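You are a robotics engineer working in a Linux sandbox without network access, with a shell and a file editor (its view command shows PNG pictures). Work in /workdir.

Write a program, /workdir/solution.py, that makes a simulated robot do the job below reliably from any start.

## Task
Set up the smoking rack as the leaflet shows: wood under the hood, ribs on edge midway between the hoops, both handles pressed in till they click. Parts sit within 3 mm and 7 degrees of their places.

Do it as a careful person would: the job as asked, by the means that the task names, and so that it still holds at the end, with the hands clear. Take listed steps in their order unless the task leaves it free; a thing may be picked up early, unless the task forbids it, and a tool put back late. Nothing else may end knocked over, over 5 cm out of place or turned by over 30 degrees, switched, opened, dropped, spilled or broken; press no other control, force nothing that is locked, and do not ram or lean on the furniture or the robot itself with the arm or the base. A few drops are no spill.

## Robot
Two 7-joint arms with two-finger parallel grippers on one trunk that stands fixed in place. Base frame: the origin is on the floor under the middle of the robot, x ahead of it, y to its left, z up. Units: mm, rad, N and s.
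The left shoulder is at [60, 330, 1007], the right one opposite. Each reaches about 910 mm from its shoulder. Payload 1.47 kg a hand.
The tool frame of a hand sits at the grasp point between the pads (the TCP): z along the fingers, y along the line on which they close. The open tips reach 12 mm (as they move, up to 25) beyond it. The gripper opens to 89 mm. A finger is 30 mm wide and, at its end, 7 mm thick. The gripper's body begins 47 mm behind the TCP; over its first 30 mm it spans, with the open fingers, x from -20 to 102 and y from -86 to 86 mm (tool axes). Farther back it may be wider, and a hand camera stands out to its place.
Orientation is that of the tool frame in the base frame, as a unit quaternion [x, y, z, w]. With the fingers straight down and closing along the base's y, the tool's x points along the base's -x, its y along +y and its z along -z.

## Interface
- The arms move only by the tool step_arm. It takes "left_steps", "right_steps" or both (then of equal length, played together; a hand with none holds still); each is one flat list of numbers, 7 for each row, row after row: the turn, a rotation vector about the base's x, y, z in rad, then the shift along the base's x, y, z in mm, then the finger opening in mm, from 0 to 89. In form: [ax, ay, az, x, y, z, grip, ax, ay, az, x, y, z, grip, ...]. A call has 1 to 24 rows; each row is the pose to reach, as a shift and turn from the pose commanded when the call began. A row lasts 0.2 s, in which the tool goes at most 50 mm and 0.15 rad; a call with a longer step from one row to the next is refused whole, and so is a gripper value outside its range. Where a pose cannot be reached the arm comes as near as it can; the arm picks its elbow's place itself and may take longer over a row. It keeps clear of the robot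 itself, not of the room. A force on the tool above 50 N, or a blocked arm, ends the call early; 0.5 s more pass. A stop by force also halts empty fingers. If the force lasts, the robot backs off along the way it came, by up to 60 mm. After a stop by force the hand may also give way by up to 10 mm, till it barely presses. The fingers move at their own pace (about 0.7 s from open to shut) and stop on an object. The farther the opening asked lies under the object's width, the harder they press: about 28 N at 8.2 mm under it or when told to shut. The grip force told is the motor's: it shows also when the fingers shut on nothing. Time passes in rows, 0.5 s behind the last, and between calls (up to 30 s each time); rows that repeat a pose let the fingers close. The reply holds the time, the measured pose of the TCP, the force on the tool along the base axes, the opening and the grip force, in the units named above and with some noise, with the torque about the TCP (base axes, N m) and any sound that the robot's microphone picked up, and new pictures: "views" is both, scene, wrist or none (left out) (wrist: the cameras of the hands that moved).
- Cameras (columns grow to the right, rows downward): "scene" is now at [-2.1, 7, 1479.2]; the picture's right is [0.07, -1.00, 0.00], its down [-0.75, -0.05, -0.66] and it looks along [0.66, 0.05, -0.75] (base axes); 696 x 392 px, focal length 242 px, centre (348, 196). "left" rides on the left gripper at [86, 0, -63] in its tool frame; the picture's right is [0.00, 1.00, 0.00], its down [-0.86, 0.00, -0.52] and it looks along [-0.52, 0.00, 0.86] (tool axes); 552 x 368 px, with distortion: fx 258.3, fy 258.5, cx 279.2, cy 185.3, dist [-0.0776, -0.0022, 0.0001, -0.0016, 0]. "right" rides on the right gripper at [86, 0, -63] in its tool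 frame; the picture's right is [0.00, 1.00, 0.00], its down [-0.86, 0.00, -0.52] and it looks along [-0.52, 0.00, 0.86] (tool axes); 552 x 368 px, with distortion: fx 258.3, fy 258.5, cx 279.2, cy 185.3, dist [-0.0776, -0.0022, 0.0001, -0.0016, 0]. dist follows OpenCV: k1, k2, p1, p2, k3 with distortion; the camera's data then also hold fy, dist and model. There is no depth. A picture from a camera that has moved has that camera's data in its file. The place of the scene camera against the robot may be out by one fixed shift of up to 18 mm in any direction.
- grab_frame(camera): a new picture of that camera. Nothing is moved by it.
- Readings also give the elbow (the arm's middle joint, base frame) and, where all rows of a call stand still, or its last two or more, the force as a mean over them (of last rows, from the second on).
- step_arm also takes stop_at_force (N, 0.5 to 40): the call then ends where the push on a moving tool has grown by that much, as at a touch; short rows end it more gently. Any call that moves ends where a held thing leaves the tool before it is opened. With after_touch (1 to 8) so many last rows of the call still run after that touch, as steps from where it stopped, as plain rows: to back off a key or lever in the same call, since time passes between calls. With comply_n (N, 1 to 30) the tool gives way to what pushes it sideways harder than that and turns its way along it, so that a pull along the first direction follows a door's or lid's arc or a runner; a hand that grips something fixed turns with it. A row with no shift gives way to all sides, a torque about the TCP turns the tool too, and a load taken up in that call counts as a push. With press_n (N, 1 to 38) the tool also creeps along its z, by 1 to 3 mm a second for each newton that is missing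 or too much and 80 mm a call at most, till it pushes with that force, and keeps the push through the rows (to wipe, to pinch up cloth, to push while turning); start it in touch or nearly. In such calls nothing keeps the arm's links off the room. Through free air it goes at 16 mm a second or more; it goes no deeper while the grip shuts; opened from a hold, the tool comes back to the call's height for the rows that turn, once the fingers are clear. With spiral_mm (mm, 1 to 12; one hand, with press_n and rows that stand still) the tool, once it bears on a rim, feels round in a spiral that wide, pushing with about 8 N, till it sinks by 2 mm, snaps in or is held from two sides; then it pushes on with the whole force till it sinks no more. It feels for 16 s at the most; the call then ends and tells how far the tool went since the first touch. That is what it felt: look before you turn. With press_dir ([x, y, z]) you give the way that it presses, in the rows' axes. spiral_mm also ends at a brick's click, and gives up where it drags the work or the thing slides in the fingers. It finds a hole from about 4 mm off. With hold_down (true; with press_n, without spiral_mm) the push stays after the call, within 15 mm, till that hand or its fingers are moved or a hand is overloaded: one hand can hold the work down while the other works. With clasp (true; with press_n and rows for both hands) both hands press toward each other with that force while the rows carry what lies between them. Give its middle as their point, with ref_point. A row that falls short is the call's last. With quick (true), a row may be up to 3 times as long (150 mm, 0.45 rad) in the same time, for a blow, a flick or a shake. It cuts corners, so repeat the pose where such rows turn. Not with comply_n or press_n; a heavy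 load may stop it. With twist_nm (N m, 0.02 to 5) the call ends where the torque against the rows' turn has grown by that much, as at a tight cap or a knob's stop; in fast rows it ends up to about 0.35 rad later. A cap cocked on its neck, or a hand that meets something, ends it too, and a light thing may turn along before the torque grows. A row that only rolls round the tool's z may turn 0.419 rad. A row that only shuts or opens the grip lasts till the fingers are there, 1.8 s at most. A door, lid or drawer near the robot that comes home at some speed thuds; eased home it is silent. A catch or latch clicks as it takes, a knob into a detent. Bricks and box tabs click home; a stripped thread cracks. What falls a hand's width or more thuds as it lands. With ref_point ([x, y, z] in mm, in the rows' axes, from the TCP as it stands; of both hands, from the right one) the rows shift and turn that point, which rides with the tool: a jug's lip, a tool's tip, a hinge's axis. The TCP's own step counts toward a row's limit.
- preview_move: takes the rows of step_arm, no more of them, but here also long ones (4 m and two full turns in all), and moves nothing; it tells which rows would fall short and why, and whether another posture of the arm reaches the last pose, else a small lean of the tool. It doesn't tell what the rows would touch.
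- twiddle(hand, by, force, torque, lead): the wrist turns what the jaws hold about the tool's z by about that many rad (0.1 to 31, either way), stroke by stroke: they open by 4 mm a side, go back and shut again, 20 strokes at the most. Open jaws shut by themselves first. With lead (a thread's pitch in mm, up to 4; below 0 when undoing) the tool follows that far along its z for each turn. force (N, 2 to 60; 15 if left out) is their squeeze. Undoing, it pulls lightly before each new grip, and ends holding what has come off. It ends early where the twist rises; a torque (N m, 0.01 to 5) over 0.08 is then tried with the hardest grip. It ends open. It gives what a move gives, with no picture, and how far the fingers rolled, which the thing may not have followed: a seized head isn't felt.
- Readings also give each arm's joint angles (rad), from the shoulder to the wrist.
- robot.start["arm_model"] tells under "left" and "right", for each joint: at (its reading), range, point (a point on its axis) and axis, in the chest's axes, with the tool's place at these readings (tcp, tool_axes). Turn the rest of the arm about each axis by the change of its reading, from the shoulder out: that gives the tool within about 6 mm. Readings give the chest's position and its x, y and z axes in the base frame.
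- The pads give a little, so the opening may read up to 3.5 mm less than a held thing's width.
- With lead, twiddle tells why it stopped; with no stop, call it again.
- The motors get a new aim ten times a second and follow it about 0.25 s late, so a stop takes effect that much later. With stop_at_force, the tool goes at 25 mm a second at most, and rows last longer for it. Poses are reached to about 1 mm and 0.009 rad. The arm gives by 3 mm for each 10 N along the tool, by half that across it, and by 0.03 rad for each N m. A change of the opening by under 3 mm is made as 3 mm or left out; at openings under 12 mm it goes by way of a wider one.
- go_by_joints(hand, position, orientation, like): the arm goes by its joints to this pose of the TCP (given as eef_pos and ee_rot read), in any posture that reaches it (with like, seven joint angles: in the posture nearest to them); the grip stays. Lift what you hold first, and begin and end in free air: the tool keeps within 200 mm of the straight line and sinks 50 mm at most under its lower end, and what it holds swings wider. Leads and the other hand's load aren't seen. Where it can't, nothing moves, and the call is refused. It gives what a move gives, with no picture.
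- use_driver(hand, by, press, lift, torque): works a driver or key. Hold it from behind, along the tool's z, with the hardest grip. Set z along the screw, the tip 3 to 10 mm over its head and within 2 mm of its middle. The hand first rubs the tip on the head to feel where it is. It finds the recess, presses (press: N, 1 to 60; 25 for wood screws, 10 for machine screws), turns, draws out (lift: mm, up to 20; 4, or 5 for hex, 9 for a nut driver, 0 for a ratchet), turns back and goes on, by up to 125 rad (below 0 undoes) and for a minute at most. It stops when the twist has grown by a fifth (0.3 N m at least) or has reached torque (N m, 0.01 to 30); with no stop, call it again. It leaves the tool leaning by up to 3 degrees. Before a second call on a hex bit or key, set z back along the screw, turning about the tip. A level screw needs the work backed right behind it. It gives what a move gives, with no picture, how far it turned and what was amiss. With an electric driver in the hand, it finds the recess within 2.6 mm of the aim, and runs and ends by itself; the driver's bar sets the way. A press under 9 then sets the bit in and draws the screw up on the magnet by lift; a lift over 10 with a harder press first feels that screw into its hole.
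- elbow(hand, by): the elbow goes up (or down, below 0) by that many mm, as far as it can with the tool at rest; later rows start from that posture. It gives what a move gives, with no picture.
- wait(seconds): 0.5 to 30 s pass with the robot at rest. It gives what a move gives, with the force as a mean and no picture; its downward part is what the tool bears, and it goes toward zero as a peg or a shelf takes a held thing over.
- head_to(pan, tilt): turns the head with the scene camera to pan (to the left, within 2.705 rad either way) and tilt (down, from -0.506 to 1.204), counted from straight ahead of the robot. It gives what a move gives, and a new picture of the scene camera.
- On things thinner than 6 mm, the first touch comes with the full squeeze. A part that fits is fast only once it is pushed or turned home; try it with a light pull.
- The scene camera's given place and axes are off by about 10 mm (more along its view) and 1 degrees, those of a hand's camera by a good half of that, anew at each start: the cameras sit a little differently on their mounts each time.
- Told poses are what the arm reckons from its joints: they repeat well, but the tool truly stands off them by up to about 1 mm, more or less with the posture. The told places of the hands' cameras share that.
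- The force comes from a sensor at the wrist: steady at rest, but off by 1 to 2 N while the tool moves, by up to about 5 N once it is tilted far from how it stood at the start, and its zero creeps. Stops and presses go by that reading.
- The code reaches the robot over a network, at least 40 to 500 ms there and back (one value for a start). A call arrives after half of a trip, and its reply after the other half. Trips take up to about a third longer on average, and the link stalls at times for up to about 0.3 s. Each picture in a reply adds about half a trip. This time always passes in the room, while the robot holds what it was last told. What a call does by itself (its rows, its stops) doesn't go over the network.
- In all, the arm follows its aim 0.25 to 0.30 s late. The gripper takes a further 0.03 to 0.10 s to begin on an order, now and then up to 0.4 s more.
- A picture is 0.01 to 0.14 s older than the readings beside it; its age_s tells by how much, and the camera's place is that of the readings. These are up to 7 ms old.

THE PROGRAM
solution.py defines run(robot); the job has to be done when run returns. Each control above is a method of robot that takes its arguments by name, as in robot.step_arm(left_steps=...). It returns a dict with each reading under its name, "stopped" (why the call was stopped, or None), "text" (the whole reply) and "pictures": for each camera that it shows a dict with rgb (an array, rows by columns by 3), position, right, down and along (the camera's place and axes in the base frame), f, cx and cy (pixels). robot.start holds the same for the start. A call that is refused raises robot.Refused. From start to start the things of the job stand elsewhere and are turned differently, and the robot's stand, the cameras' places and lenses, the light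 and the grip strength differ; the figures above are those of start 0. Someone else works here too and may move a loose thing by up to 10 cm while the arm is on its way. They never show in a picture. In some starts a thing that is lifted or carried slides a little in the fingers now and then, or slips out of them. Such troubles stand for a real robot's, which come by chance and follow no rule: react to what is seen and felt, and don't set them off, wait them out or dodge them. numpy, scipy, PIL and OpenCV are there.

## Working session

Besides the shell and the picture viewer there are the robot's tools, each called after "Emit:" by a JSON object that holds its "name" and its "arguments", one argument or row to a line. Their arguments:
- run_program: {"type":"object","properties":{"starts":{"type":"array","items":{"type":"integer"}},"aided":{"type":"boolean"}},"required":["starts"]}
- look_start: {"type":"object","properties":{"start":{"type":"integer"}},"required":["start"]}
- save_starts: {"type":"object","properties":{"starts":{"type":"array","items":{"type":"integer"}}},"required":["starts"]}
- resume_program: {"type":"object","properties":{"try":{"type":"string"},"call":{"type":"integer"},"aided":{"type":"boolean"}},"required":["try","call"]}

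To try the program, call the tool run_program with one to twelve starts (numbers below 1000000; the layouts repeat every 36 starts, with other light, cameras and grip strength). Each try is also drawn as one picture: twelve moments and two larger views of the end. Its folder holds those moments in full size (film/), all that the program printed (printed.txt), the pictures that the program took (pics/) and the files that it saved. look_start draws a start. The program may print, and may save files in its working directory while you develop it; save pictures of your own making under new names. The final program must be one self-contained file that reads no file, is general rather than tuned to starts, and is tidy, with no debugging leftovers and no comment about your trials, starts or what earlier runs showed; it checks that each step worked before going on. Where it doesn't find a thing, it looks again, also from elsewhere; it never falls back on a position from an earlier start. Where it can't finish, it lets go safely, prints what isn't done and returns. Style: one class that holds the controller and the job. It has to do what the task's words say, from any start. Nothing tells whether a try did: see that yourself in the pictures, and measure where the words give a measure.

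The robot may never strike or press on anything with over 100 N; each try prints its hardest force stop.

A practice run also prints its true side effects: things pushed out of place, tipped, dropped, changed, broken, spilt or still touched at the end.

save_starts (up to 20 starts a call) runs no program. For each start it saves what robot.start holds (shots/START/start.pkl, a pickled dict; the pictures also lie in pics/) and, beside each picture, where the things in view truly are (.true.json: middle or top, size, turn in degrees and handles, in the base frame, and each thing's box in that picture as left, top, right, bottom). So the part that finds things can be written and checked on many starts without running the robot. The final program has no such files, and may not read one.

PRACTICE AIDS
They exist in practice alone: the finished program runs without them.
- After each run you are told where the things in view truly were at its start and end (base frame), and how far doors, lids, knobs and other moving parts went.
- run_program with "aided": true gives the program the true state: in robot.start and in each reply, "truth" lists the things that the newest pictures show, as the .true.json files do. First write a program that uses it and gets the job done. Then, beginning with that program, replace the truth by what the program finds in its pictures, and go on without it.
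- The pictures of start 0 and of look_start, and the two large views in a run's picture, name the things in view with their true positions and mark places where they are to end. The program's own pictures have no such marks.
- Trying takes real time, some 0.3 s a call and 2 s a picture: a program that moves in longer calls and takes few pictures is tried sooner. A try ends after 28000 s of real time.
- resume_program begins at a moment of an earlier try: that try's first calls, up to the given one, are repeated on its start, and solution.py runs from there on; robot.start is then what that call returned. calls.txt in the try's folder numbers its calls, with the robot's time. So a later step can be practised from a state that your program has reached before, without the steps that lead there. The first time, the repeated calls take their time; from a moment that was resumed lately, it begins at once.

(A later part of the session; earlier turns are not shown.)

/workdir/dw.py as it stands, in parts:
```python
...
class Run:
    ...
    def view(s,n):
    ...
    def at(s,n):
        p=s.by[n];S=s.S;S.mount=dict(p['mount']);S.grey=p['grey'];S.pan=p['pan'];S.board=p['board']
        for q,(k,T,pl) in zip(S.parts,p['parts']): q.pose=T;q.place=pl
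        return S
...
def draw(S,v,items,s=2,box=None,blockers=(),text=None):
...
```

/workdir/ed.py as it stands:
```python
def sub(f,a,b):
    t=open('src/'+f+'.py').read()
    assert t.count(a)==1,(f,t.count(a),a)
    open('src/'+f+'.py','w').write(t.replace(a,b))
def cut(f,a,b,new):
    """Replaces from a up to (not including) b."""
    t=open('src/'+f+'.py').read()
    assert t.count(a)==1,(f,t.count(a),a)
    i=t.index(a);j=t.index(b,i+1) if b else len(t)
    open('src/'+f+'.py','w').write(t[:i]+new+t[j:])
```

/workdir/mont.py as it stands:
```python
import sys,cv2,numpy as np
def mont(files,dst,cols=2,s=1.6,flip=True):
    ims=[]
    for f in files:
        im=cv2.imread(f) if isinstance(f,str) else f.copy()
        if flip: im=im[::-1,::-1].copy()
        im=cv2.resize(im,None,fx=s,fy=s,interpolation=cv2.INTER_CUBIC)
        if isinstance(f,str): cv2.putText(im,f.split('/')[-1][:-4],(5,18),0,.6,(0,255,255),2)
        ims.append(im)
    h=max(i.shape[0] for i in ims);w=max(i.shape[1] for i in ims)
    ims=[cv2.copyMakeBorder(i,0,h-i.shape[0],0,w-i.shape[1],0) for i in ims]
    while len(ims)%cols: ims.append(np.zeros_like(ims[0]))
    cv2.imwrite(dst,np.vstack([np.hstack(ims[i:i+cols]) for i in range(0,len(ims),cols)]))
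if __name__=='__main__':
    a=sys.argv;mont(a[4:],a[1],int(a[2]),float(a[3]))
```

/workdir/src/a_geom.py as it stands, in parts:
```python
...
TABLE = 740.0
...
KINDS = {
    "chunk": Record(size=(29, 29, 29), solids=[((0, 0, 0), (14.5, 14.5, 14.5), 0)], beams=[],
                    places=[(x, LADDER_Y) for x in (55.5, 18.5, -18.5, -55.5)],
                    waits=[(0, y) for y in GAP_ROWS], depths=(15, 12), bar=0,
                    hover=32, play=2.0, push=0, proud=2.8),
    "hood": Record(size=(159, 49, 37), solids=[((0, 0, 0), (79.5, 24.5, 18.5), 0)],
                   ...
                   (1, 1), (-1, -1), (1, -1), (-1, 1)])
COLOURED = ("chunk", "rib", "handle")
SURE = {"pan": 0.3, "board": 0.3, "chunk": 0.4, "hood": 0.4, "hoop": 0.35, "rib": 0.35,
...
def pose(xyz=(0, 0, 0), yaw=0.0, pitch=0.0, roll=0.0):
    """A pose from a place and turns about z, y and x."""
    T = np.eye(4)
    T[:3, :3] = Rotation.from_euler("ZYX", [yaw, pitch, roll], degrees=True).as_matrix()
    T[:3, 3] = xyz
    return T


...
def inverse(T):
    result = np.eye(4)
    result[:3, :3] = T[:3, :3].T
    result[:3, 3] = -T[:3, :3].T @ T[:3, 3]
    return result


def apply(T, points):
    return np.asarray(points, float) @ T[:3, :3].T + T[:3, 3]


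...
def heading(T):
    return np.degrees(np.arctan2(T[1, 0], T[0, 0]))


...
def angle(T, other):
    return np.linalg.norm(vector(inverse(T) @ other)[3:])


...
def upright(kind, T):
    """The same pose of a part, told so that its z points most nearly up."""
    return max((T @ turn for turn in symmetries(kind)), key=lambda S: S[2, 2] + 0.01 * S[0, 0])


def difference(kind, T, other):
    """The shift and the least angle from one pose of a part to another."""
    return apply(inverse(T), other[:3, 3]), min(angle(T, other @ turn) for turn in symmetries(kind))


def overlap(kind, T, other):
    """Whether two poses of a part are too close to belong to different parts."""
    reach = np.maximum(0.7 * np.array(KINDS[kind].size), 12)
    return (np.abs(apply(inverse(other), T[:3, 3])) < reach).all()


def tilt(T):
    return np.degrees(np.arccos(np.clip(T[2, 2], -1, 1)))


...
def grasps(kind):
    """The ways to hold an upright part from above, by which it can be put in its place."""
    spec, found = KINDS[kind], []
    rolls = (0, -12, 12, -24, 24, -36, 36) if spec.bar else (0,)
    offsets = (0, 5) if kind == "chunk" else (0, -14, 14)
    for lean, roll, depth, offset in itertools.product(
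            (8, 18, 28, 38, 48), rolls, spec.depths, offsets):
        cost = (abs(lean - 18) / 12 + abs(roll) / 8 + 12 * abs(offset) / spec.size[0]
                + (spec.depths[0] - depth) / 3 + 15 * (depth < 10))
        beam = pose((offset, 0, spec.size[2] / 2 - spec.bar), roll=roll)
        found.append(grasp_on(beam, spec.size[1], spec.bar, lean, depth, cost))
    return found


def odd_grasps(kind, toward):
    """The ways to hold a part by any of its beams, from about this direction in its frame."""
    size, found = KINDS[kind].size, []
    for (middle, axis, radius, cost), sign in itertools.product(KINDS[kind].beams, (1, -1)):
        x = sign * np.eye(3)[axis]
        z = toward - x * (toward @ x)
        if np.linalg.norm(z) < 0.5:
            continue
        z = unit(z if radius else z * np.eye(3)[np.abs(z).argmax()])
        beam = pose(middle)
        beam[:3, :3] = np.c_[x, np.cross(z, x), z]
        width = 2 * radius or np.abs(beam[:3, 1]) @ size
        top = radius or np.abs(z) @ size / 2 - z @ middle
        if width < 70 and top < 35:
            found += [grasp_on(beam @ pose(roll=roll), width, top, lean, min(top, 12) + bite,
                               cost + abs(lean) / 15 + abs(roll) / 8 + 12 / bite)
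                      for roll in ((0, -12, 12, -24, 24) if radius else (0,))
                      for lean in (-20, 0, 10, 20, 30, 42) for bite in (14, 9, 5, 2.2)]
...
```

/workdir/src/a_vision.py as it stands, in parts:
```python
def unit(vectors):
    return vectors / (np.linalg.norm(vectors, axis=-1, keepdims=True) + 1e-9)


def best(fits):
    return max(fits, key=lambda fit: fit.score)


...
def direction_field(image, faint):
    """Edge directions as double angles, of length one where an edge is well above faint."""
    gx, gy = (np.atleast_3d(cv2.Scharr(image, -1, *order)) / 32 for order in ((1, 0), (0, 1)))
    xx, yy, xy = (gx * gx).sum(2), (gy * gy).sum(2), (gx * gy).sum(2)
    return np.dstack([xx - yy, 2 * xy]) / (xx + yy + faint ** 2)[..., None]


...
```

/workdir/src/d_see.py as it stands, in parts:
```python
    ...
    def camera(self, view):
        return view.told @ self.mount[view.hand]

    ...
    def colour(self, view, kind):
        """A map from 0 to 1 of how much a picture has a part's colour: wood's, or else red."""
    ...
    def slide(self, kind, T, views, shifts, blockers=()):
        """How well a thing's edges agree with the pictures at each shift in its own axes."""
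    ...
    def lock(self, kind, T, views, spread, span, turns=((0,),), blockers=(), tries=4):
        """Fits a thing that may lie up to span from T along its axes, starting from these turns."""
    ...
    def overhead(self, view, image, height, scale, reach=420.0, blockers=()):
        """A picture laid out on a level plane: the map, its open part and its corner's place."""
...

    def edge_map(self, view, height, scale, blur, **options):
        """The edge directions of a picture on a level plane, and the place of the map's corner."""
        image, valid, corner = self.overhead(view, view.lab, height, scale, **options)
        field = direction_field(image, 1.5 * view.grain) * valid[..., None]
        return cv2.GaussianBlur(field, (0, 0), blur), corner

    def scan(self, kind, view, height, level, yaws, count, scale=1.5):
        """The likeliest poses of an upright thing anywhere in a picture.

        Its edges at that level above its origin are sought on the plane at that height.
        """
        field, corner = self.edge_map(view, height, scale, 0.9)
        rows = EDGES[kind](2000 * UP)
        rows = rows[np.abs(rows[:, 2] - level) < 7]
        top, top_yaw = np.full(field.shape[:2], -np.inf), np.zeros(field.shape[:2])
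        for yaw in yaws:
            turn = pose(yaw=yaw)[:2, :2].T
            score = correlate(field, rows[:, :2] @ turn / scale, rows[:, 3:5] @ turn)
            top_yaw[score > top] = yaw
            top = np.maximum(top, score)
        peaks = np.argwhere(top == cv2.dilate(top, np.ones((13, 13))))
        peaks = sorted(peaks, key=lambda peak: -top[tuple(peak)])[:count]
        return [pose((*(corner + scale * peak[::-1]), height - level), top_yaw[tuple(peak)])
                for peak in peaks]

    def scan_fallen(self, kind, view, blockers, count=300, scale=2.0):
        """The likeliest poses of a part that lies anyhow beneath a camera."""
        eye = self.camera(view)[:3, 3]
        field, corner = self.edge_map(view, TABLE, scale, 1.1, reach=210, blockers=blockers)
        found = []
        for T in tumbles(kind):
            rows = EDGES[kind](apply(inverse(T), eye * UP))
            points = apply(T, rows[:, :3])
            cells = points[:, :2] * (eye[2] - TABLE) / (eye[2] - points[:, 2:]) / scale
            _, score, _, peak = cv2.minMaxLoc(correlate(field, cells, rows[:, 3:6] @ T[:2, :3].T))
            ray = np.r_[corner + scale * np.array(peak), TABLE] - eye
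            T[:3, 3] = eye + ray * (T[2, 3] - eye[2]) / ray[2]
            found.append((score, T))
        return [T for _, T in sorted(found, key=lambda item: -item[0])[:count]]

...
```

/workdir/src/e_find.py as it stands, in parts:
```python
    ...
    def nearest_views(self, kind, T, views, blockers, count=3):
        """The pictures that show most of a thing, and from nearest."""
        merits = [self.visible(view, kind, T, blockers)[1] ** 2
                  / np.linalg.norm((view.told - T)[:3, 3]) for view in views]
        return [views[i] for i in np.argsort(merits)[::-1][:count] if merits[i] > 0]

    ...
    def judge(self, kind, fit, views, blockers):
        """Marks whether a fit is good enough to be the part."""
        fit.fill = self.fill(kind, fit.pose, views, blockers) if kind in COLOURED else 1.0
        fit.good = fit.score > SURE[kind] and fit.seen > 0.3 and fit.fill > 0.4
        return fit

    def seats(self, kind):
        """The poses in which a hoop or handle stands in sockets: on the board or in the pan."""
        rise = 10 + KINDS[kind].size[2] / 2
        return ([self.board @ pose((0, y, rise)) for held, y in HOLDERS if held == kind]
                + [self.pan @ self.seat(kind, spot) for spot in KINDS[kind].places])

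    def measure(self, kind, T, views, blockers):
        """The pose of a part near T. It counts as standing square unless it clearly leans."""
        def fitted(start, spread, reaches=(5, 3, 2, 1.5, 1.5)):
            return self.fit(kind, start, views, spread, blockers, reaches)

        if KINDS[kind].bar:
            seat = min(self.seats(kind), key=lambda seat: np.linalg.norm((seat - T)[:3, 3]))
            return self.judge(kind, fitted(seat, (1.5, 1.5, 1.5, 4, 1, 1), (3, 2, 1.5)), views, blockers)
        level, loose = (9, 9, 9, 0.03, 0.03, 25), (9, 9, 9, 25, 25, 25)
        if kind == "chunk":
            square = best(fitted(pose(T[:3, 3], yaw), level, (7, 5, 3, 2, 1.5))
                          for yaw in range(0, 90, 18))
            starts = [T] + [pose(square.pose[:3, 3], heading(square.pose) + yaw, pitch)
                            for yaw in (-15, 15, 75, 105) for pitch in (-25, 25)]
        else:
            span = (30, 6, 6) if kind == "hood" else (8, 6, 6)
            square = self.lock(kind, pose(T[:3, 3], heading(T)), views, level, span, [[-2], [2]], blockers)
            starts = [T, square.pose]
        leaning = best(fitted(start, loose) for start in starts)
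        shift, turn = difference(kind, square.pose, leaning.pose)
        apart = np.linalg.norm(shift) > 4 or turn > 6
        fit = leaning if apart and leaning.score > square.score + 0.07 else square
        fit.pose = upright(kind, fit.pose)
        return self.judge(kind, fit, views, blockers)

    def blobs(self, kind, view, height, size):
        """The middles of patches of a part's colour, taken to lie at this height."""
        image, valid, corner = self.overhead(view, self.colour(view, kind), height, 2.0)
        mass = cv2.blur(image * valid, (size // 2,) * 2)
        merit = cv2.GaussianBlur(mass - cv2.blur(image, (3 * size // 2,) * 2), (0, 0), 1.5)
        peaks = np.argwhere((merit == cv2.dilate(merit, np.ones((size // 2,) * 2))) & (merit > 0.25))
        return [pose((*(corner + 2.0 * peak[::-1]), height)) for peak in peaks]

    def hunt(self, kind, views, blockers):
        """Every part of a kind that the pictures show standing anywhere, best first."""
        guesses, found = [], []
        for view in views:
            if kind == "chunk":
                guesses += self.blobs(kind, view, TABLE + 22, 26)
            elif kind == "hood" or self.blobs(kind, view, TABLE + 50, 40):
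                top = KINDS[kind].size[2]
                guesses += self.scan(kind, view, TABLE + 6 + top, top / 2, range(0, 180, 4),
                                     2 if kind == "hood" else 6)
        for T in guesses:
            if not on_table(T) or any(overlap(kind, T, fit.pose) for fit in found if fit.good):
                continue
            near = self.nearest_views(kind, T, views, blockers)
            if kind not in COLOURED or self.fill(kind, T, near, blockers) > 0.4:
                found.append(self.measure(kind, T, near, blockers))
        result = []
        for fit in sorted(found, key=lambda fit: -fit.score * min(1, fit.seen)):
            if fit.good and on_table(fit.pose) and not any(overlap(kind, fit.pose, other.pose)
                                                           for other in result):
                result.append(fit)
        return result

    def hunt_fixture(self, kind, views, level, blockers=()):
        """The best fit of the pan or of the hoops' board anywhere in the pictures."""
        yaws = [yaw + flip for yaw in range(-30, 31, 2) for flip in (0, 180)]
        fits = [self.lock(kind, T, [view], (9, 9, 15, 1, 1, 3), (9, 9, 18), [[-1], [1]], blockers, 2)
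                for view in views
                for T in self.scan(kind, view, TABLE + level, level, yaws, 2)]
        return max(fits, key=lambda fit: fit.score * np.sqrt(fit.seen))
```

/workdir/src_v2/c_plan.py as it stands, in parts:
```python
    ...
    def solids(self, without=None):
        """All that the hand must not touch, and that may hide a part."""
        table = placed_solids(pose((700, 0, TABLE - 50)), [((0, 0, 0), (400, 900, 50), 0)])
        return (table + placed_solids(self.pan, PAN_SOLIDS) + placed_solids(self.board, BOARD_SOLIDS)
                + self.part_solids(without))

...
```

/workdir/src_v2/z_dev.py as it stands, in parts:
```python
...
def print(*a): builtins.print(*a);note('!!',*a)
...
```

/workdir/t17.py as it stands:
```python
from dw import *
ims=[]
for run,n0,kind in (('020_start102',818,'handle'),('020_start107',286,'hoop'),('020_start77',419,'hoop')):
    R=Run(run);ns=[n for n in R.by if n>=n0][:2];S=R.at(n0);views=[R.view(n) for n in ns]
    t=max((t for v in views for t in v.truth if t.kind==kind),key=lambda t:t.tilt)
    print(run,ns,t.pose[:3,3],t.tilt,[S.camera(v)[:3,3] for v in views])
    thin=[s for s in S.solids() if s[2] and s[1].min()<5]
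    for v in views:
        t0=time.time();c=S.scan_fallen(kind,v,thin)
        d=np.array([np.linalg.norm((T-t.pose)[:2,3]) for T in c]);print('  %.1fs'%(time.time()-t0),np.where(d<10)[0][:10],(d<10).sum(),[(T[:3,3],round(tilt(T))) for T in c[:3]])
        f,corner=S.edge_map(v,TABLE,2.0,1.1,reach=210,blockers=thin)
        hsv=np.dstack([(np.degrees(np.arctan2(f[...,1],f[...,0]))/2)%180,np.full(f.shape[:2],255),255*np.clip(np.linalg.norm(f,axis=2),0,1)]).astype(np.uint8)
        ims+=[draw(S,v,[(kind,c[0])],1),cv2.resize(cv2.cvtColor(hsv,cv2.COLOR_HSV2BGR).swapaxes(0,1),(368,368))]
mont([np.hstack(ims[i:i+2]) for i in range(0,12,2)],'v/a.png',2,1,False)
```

View /workdir/v/a.png

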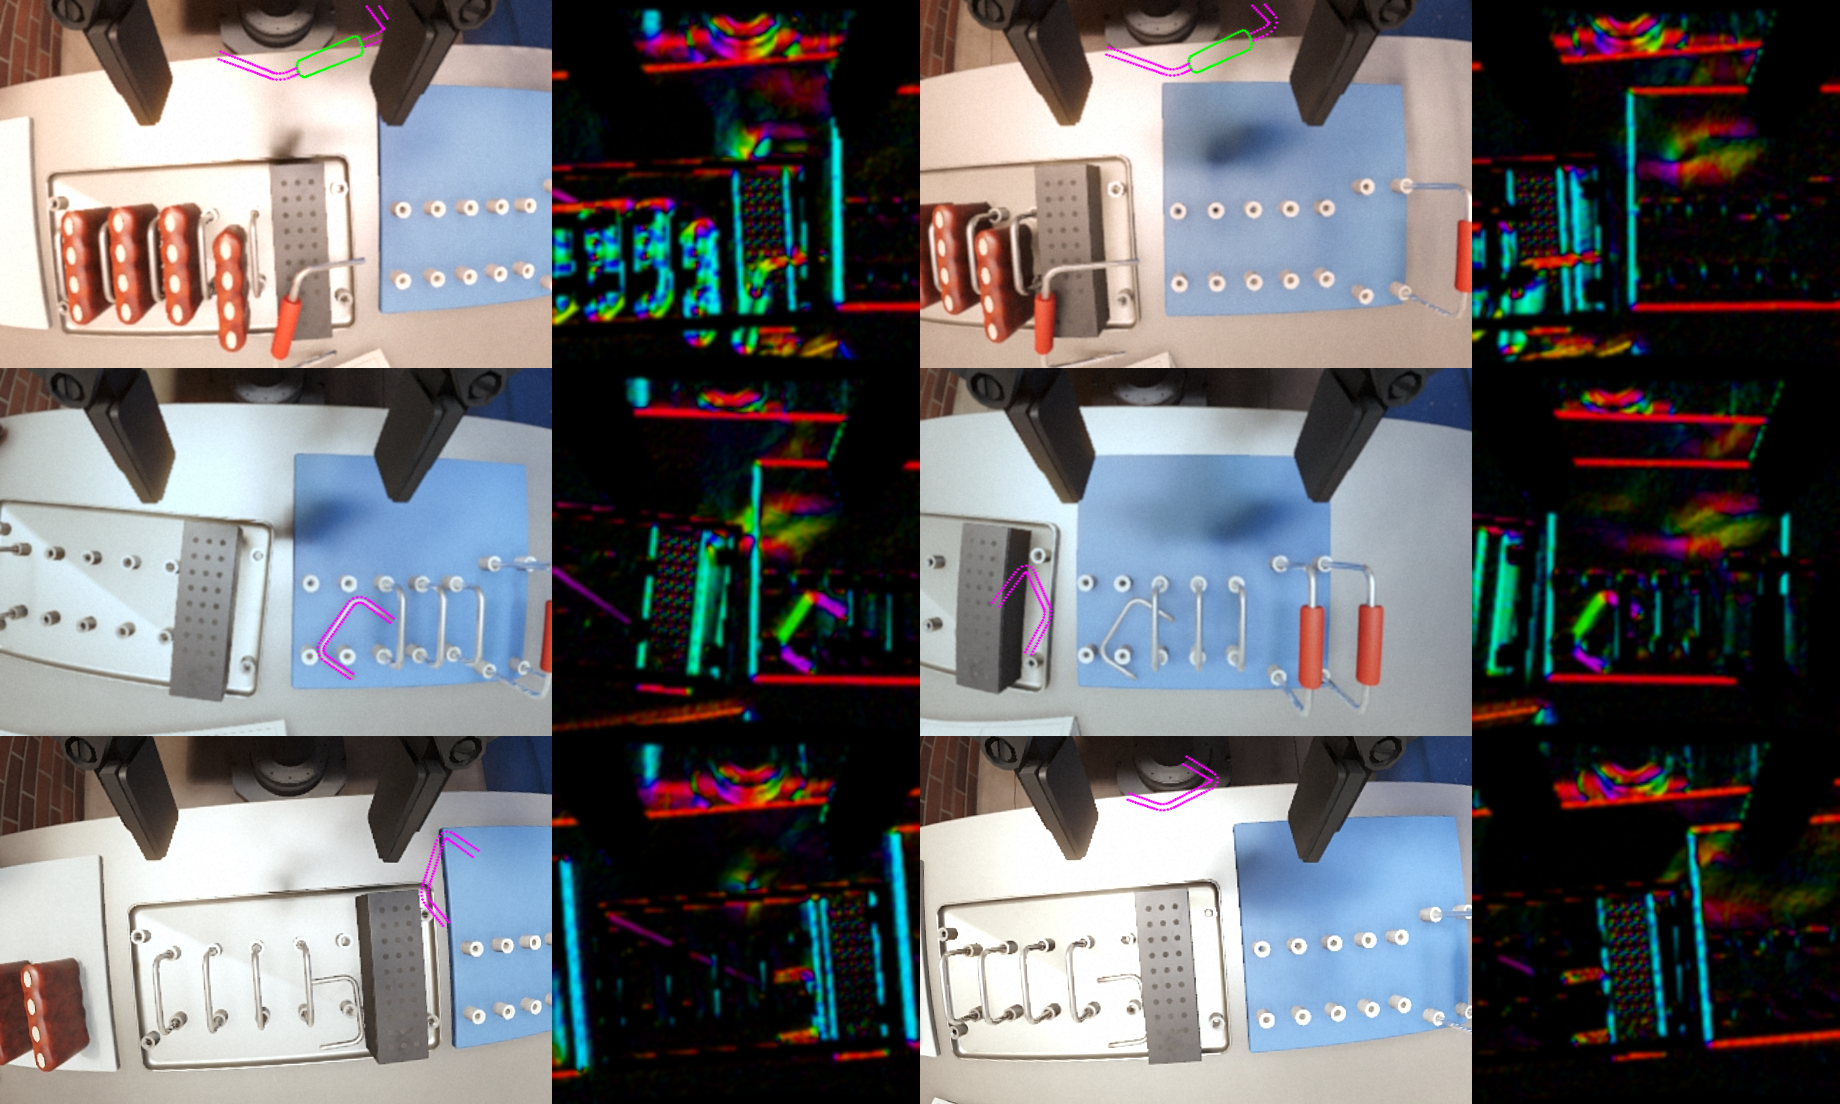

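```bash
cd /workdir && cat > e6.py <<'E'
from ed import *
cut('d_see','    def edge_map(','    def scan(','''    def edge_map(self, view, image, height, scale, blur, **options):
        """The edge directions of a picture on a level plane, and the place of the map's corner."""
        image, valid, corner = self.overhead(view, image, height, scale, **options)
        field = direction_field(image, 1.5 * view.grain) * valid[..., None]
        return cv2.GaussianBlur(field, (0, 0), blur), corner

    def clues(self, view, kind):
        """What in a picture points to a part: thin lines to a wire, red to a rib or a sleeve."""
        if kind == "hood":
            return view.lab
        lab = np.round(view.lab + (0, 128, 128)).astype(np.uint8)
        lines = (lab.astype(np.float32) - cv2.medianBlur(lab, 19)) * bool(KINDS[kind].bar)
        return np.dstack([lines, 30 * self.colour(view, kind) * (kind in COLOURED)])

''')
sub('d_see','self.edge_map(view, height, scale, 0.9)','self.edge_map(view, view.lab, height, scale, 0.9)')
sub('d_see','''        field, corner = self.edge_map(view, TABLE, scale, 1.1, reach=210, blockers=blockers)
        found = []''','''        field, corner = self.edge_map(view, self.clues(view, kind), TABLE, scale / 2, 2.0,
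                                      reach=200, blockers=blockers)
        field, found = field[::2, ::2], []''')
E
python3 e6.py; sed -i 's/S.edge_map(v,TABLE,2.0,1.1,/S.edge_map(v,S.clues(v,kind),TABLE,1.0,2,/' t17.py; python3 t17.py
```

```text
020_start102 [818, 820] [792.  20. 775.] 58 [array([ 667.4,  -23. , 1008.3]), array([ 667.3,  117.2, 1008.4])]
  13.5s [] 0 [(array([768.2, -44.9, 812.4]), 140), (array([695.2,  57.3, 812.4]), 140), (array([693.7,  57.3, 812.4]), 140)]
  13.4s [ 2  6 10 16 18 24 25 26 28 31] 62 [(array([775.6,  23.9, 784.9]), 90), (array([780.3,  28.3, 806.3]), 111), (array([789.2,  14. , 781.3]), 111)]
020_start107 [286, 288] [743. 105. 753.] 90 [array([ 658.8,   24.9, 1006.4]), array([ 659.9,  162.9, 1006.5])]
  10.1s [0 1 2 3 4 5 6 7 8 9] 99 [(array([745.8, 106. , 749. ]), 90), (array([743.8, 106. , 749. ]), 90), (array([741. , 101.5, 757.4]), 112)]
  10.4s [0 1 2 3 4 5 6 7 8 9] 116 [(array([744.9, 103. , 749. ]), 90), (array([740.3, 105. , 757.4]), 112), (array([744.9, 103. , 749. ]), 90)]
020_start77 [419, 421] [717.  23. 748.] 90 [array([ 622.8,  -43.2, 1012.8]), array([ 622.5,   95.4, 1011.9])]
  10.4s [12 13 14 15 16 21 24 27 28 40] 74 [(array([639.2, 113.1, 788.4]), 140), (array([639.2, 113.1, 788.4]), 140), (array([639.2, 113.1, 788.4]), 140)]
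  10.2s [ 2  3  6  7  8  9 10 11 12 13] 44 [(array([676.7, 141.4, 788.4]), 140), (array([676.7, 141.4, 788.4]), 140), (array([717.2,  21.9, 749. ]), 90)]
```

View /workdir/v/a.png

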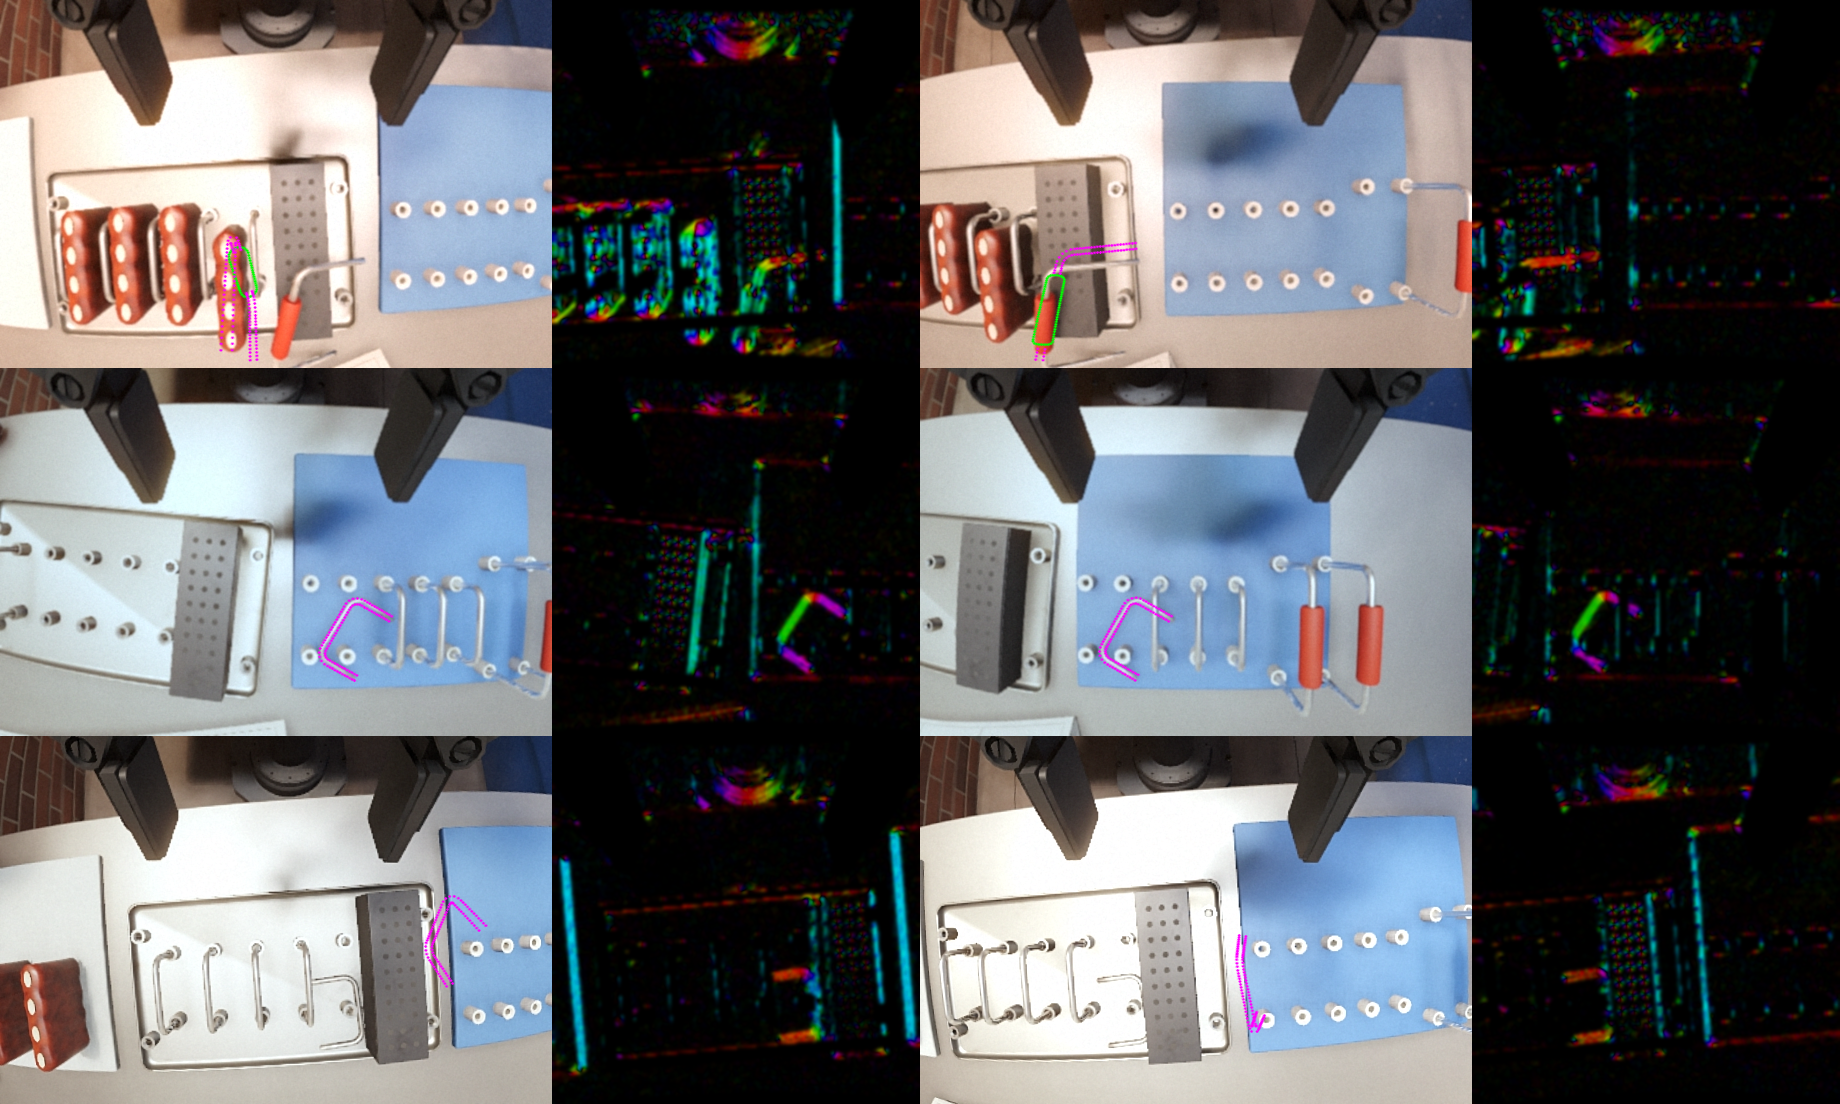

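```bash
cd /workdir && cat > e7.py <<'E'
from ed import *
sub('a_geom','COLOURED =','LEVEL, LOOSE = (9, 9, 9, 0.03, 0.03, 25), (9, 9, 9, 25, 25, 25)\nCOLOURED =')
sub('d_see','blockers, count=300, scale=2.0','blockers, count=200, scale=2.0')
cut('e_find','    def measure(','    def blobs(','''    def measure(self, kind, T, views, blockers):
        """The pose of a part near T. It counts as standing square unless it clearly leans."""
        def fitted(start, spread, reaches=(5, 3, 2, 1.5, 1.5)):
            return self.fit(kind, start, views, spread, blockers, reaches)

        if KINDS[kind].bar:
            fits = [fitted(seat, (1.5, 1.5, 1.5, 4, 1, 1), (3, 2, 1.5))
                    for seat in self.seats(kind) if close(kind, seat, T, 9, 14)]
            return self.judge(kind, best(fits or [fitted(T, LOOSE)]), views, blockers)
        if kind == "chunk":
            square = best(fitted(pose(T[:3, 3], yaw), LEVEL, (7, 5, 3, 2, 1.5))
                          for yaw in range(0, 90, 18))
            starts = [T] + [pose(square.pose[:3, 3], heading(square.pose) + yaw, pitch)
                            for yaw in (-15, 15, 75, 105) for pitch in (-25, 25)]
        else:
            square = best(self.lock(kind, pose(T[:3, 3], heading(T)) @ pose((x, 0, 0)), views, LEVEL,
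                                    (6, 6, 6), [[-2], [2]], blockers, 2) for x in range(-28, 29, 14))
            starts = [T, square.pose]
        leaning = best(fitted(start, LOOSE) for start in starts)
        leans = leaning.score > square.score + 0.07 and not close(kind, square.pose, leaning.pose, 4, 6)
        fit = leaning if leans else square
        fit.pose = upright(kind, fit.pose)
        return self.judge(kind, fit, views, blockers)

''')
cut('e_find','        result = []\n        for fit in sorted(found','    def hunt_fixture','''        return found

    def hunt_fallen(self, kind, views, blockers):
        """Fits of a part that lies anyhow where the pictures were taken."""
        guesses, found = [], []
        for view in views:
            eye = self.camera(view)[:3, 3]
            for T in filter(on_table, self.scan_fallen(kind, view, [b for b in blockers if b[2]])):
                ray = np.outer(np.arange(-15, 16, 3), unit(apply(inverse(T), eye)))
                scores = self.slide(kind, T, views, ray, blockers)
                guesses.append(Record(score=scores.max(), pose=T @ pose(ray[scores.argmax()])))
        while guesses and len(found) < 60:
            T = best(guesses).pose
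            guesses = [guess for guess in guesses if not close(kind, T, guess.pose, 8, 15)]
            near = self.nearest_views(kind, T, views, blockers, 4)
            fit = self.fit(kind, T, near, LOOSE, blockers, (6, 5, 4, 3, 2, 1.5))
            found.append(self.judge(kind, fit, near, blockers))
        return found

''')
sub('e_find','"""Every part of a kind that the pictures show standing anywhere, best first."""\n        guesses, found = [], []','''"""Fits of the parts of a kind that the pictures may show standing anywhere."""
        if KINDS[kind].bar:
            return [self.measure(kind, T, self.nearest_views(kind, T, views, blockers), blockers)
                    for T in self.seats(kind)]
        guesses, found = [], []''')
cut('a_geom','def overlap(','def tilt(','''def close(kind, T, other, distance, turn):
    """Whether two poses of a part agree within this distance and angle."""
    return np.linalg.norm((T - other)[:3, 3]) < distance and difference(kind, T, other)[1] < turn


def overlap(kind, T, other):
    """Whether two poses of a part are too close to belong to different parts."""
    reach = np.maximum(0.7 * np.array(KINDS[kind].size), 12)
    return ((np.abs(apply(inverse(other), T[:3, 3])) < reach).all()
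            and not (KINDS[kind].bar and difference(kind, T, other)[1] > 20))


''')
E
python3 e7.py && cat > t17.py <<'E'
from dw import *
ims=[]
for run,n0,kind in (('020_start102',818,'handle'),('020_start107',286,'hoop'),('020_start77',419,'hoop')):
    R=Run(run);ns=[n for n in R.by if n>=n0][:2];S=R.at(n0);views=[R.view(n) for n in ns]
    t=max((t for v in views for t in v.truth if t.kind==kind),key=lambda t:t.tilt)
    t0=time.time();F=sorted(S.hunt_fallen(kind,views,S.solids()),key=lambda f:-f.score*min(1,f.seen))
    print(run,ns,t.pose[:3,3],t.tilt,'%.0fs'%(time.time()-t0))
    for f in F[:5]+[f for f in F if np.linalg.norm((f.pose-t.pose)[:3,3])>15][:3]: print('   %.2f seen %.1f fill %.2f'%(f.score,f.seen,f.fill),f.pose[:3,3],round(tilt(f.pose)))
    ims+=[draw(S,v,[(kind,F[0].pose)],2,180,S.solids()) for v in views]
mont(ims,'v/a.png',6,.8,False)
E
python3 t17.py
```

```text
020_start102 [818, 820] [792.  20. 775.] 58 29s
   0.46 seen 1.4 fill 0.94 [796.7  23.1 799. ] 97
   0.44 seen 1.6 fill 0.95 [792.2  21.8 781.5] 69
   0.44 seen 1.4 fill 0.95 [798.6  18.4 811.4] 118
   0.36 seen 1.4 fill 0.85 [790.2  23.  784.4] 72
   0.35 seen 1.4 fill 0.86 [789.9  23.4 785.5] 74
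   0.46 seen 1.4 fill 0.94 [796.7  23.1 799. ] 97
   0.44 seen 1.4 fill 0.95 [798.6  18.4 811.4] 118
   0.37 seen 0.9 fill 0.49 [803.2   6.7 756.7] 64
020_start107 [286, 288] [743. 105. 753.] 90 23s
   0.50 seen 1.9 fill 1.00 [743.6 105.2 749.7] 91
   0.50 seen 1.9 fill 1.00 [743.7 105.2 749.7] 91
   0.49 seen 1.9 fill 1.00 [743.5 105.3 750. ] 91
   0.49 seen 1.9 fill 1.00 [743.7 105.2 749.6] 90
   0.47 seen 1.9 fill 1.00 [743.2 104.2 753.9] 95
   0.35 seen 2.0 fill 1.00 [734.8  98.9 767.7] 148
   0.33 seen 1.7 fill 1.00 [739.9 124.2 753.6] 96
   0.33 seen 1.9 fill 1.00 [761.7 108.4 749.7] 88
020_start77 [419, 421] [717.  23. 748.] 90 23s
   0.77 seen 1.6 fill 1.00 [715.7  23.4 751.8] 96
   0.76 seen 1.3 fill 1.00 [717.8  22.1 744.4] 92
   0.74 seen 1.5 fill 1.00 [715.9  25.2 750.3] 104
   0.69 seen 1.5 fill 1.00 [717.7  24.8 744. ] 79
   0.66 seen 1.3 fill 1.00 [716.9  26.2 744.8] 70
   0.51 seen 2.0 fill 1.00 [707.9  16.  770.7] 83
   0.49 seen 1.3 fill 1.00 [638.8 119.9 769. ] 160
   0.45 seen 1.4 fill 1.00 [640.5 119.7 772.8] 137
```

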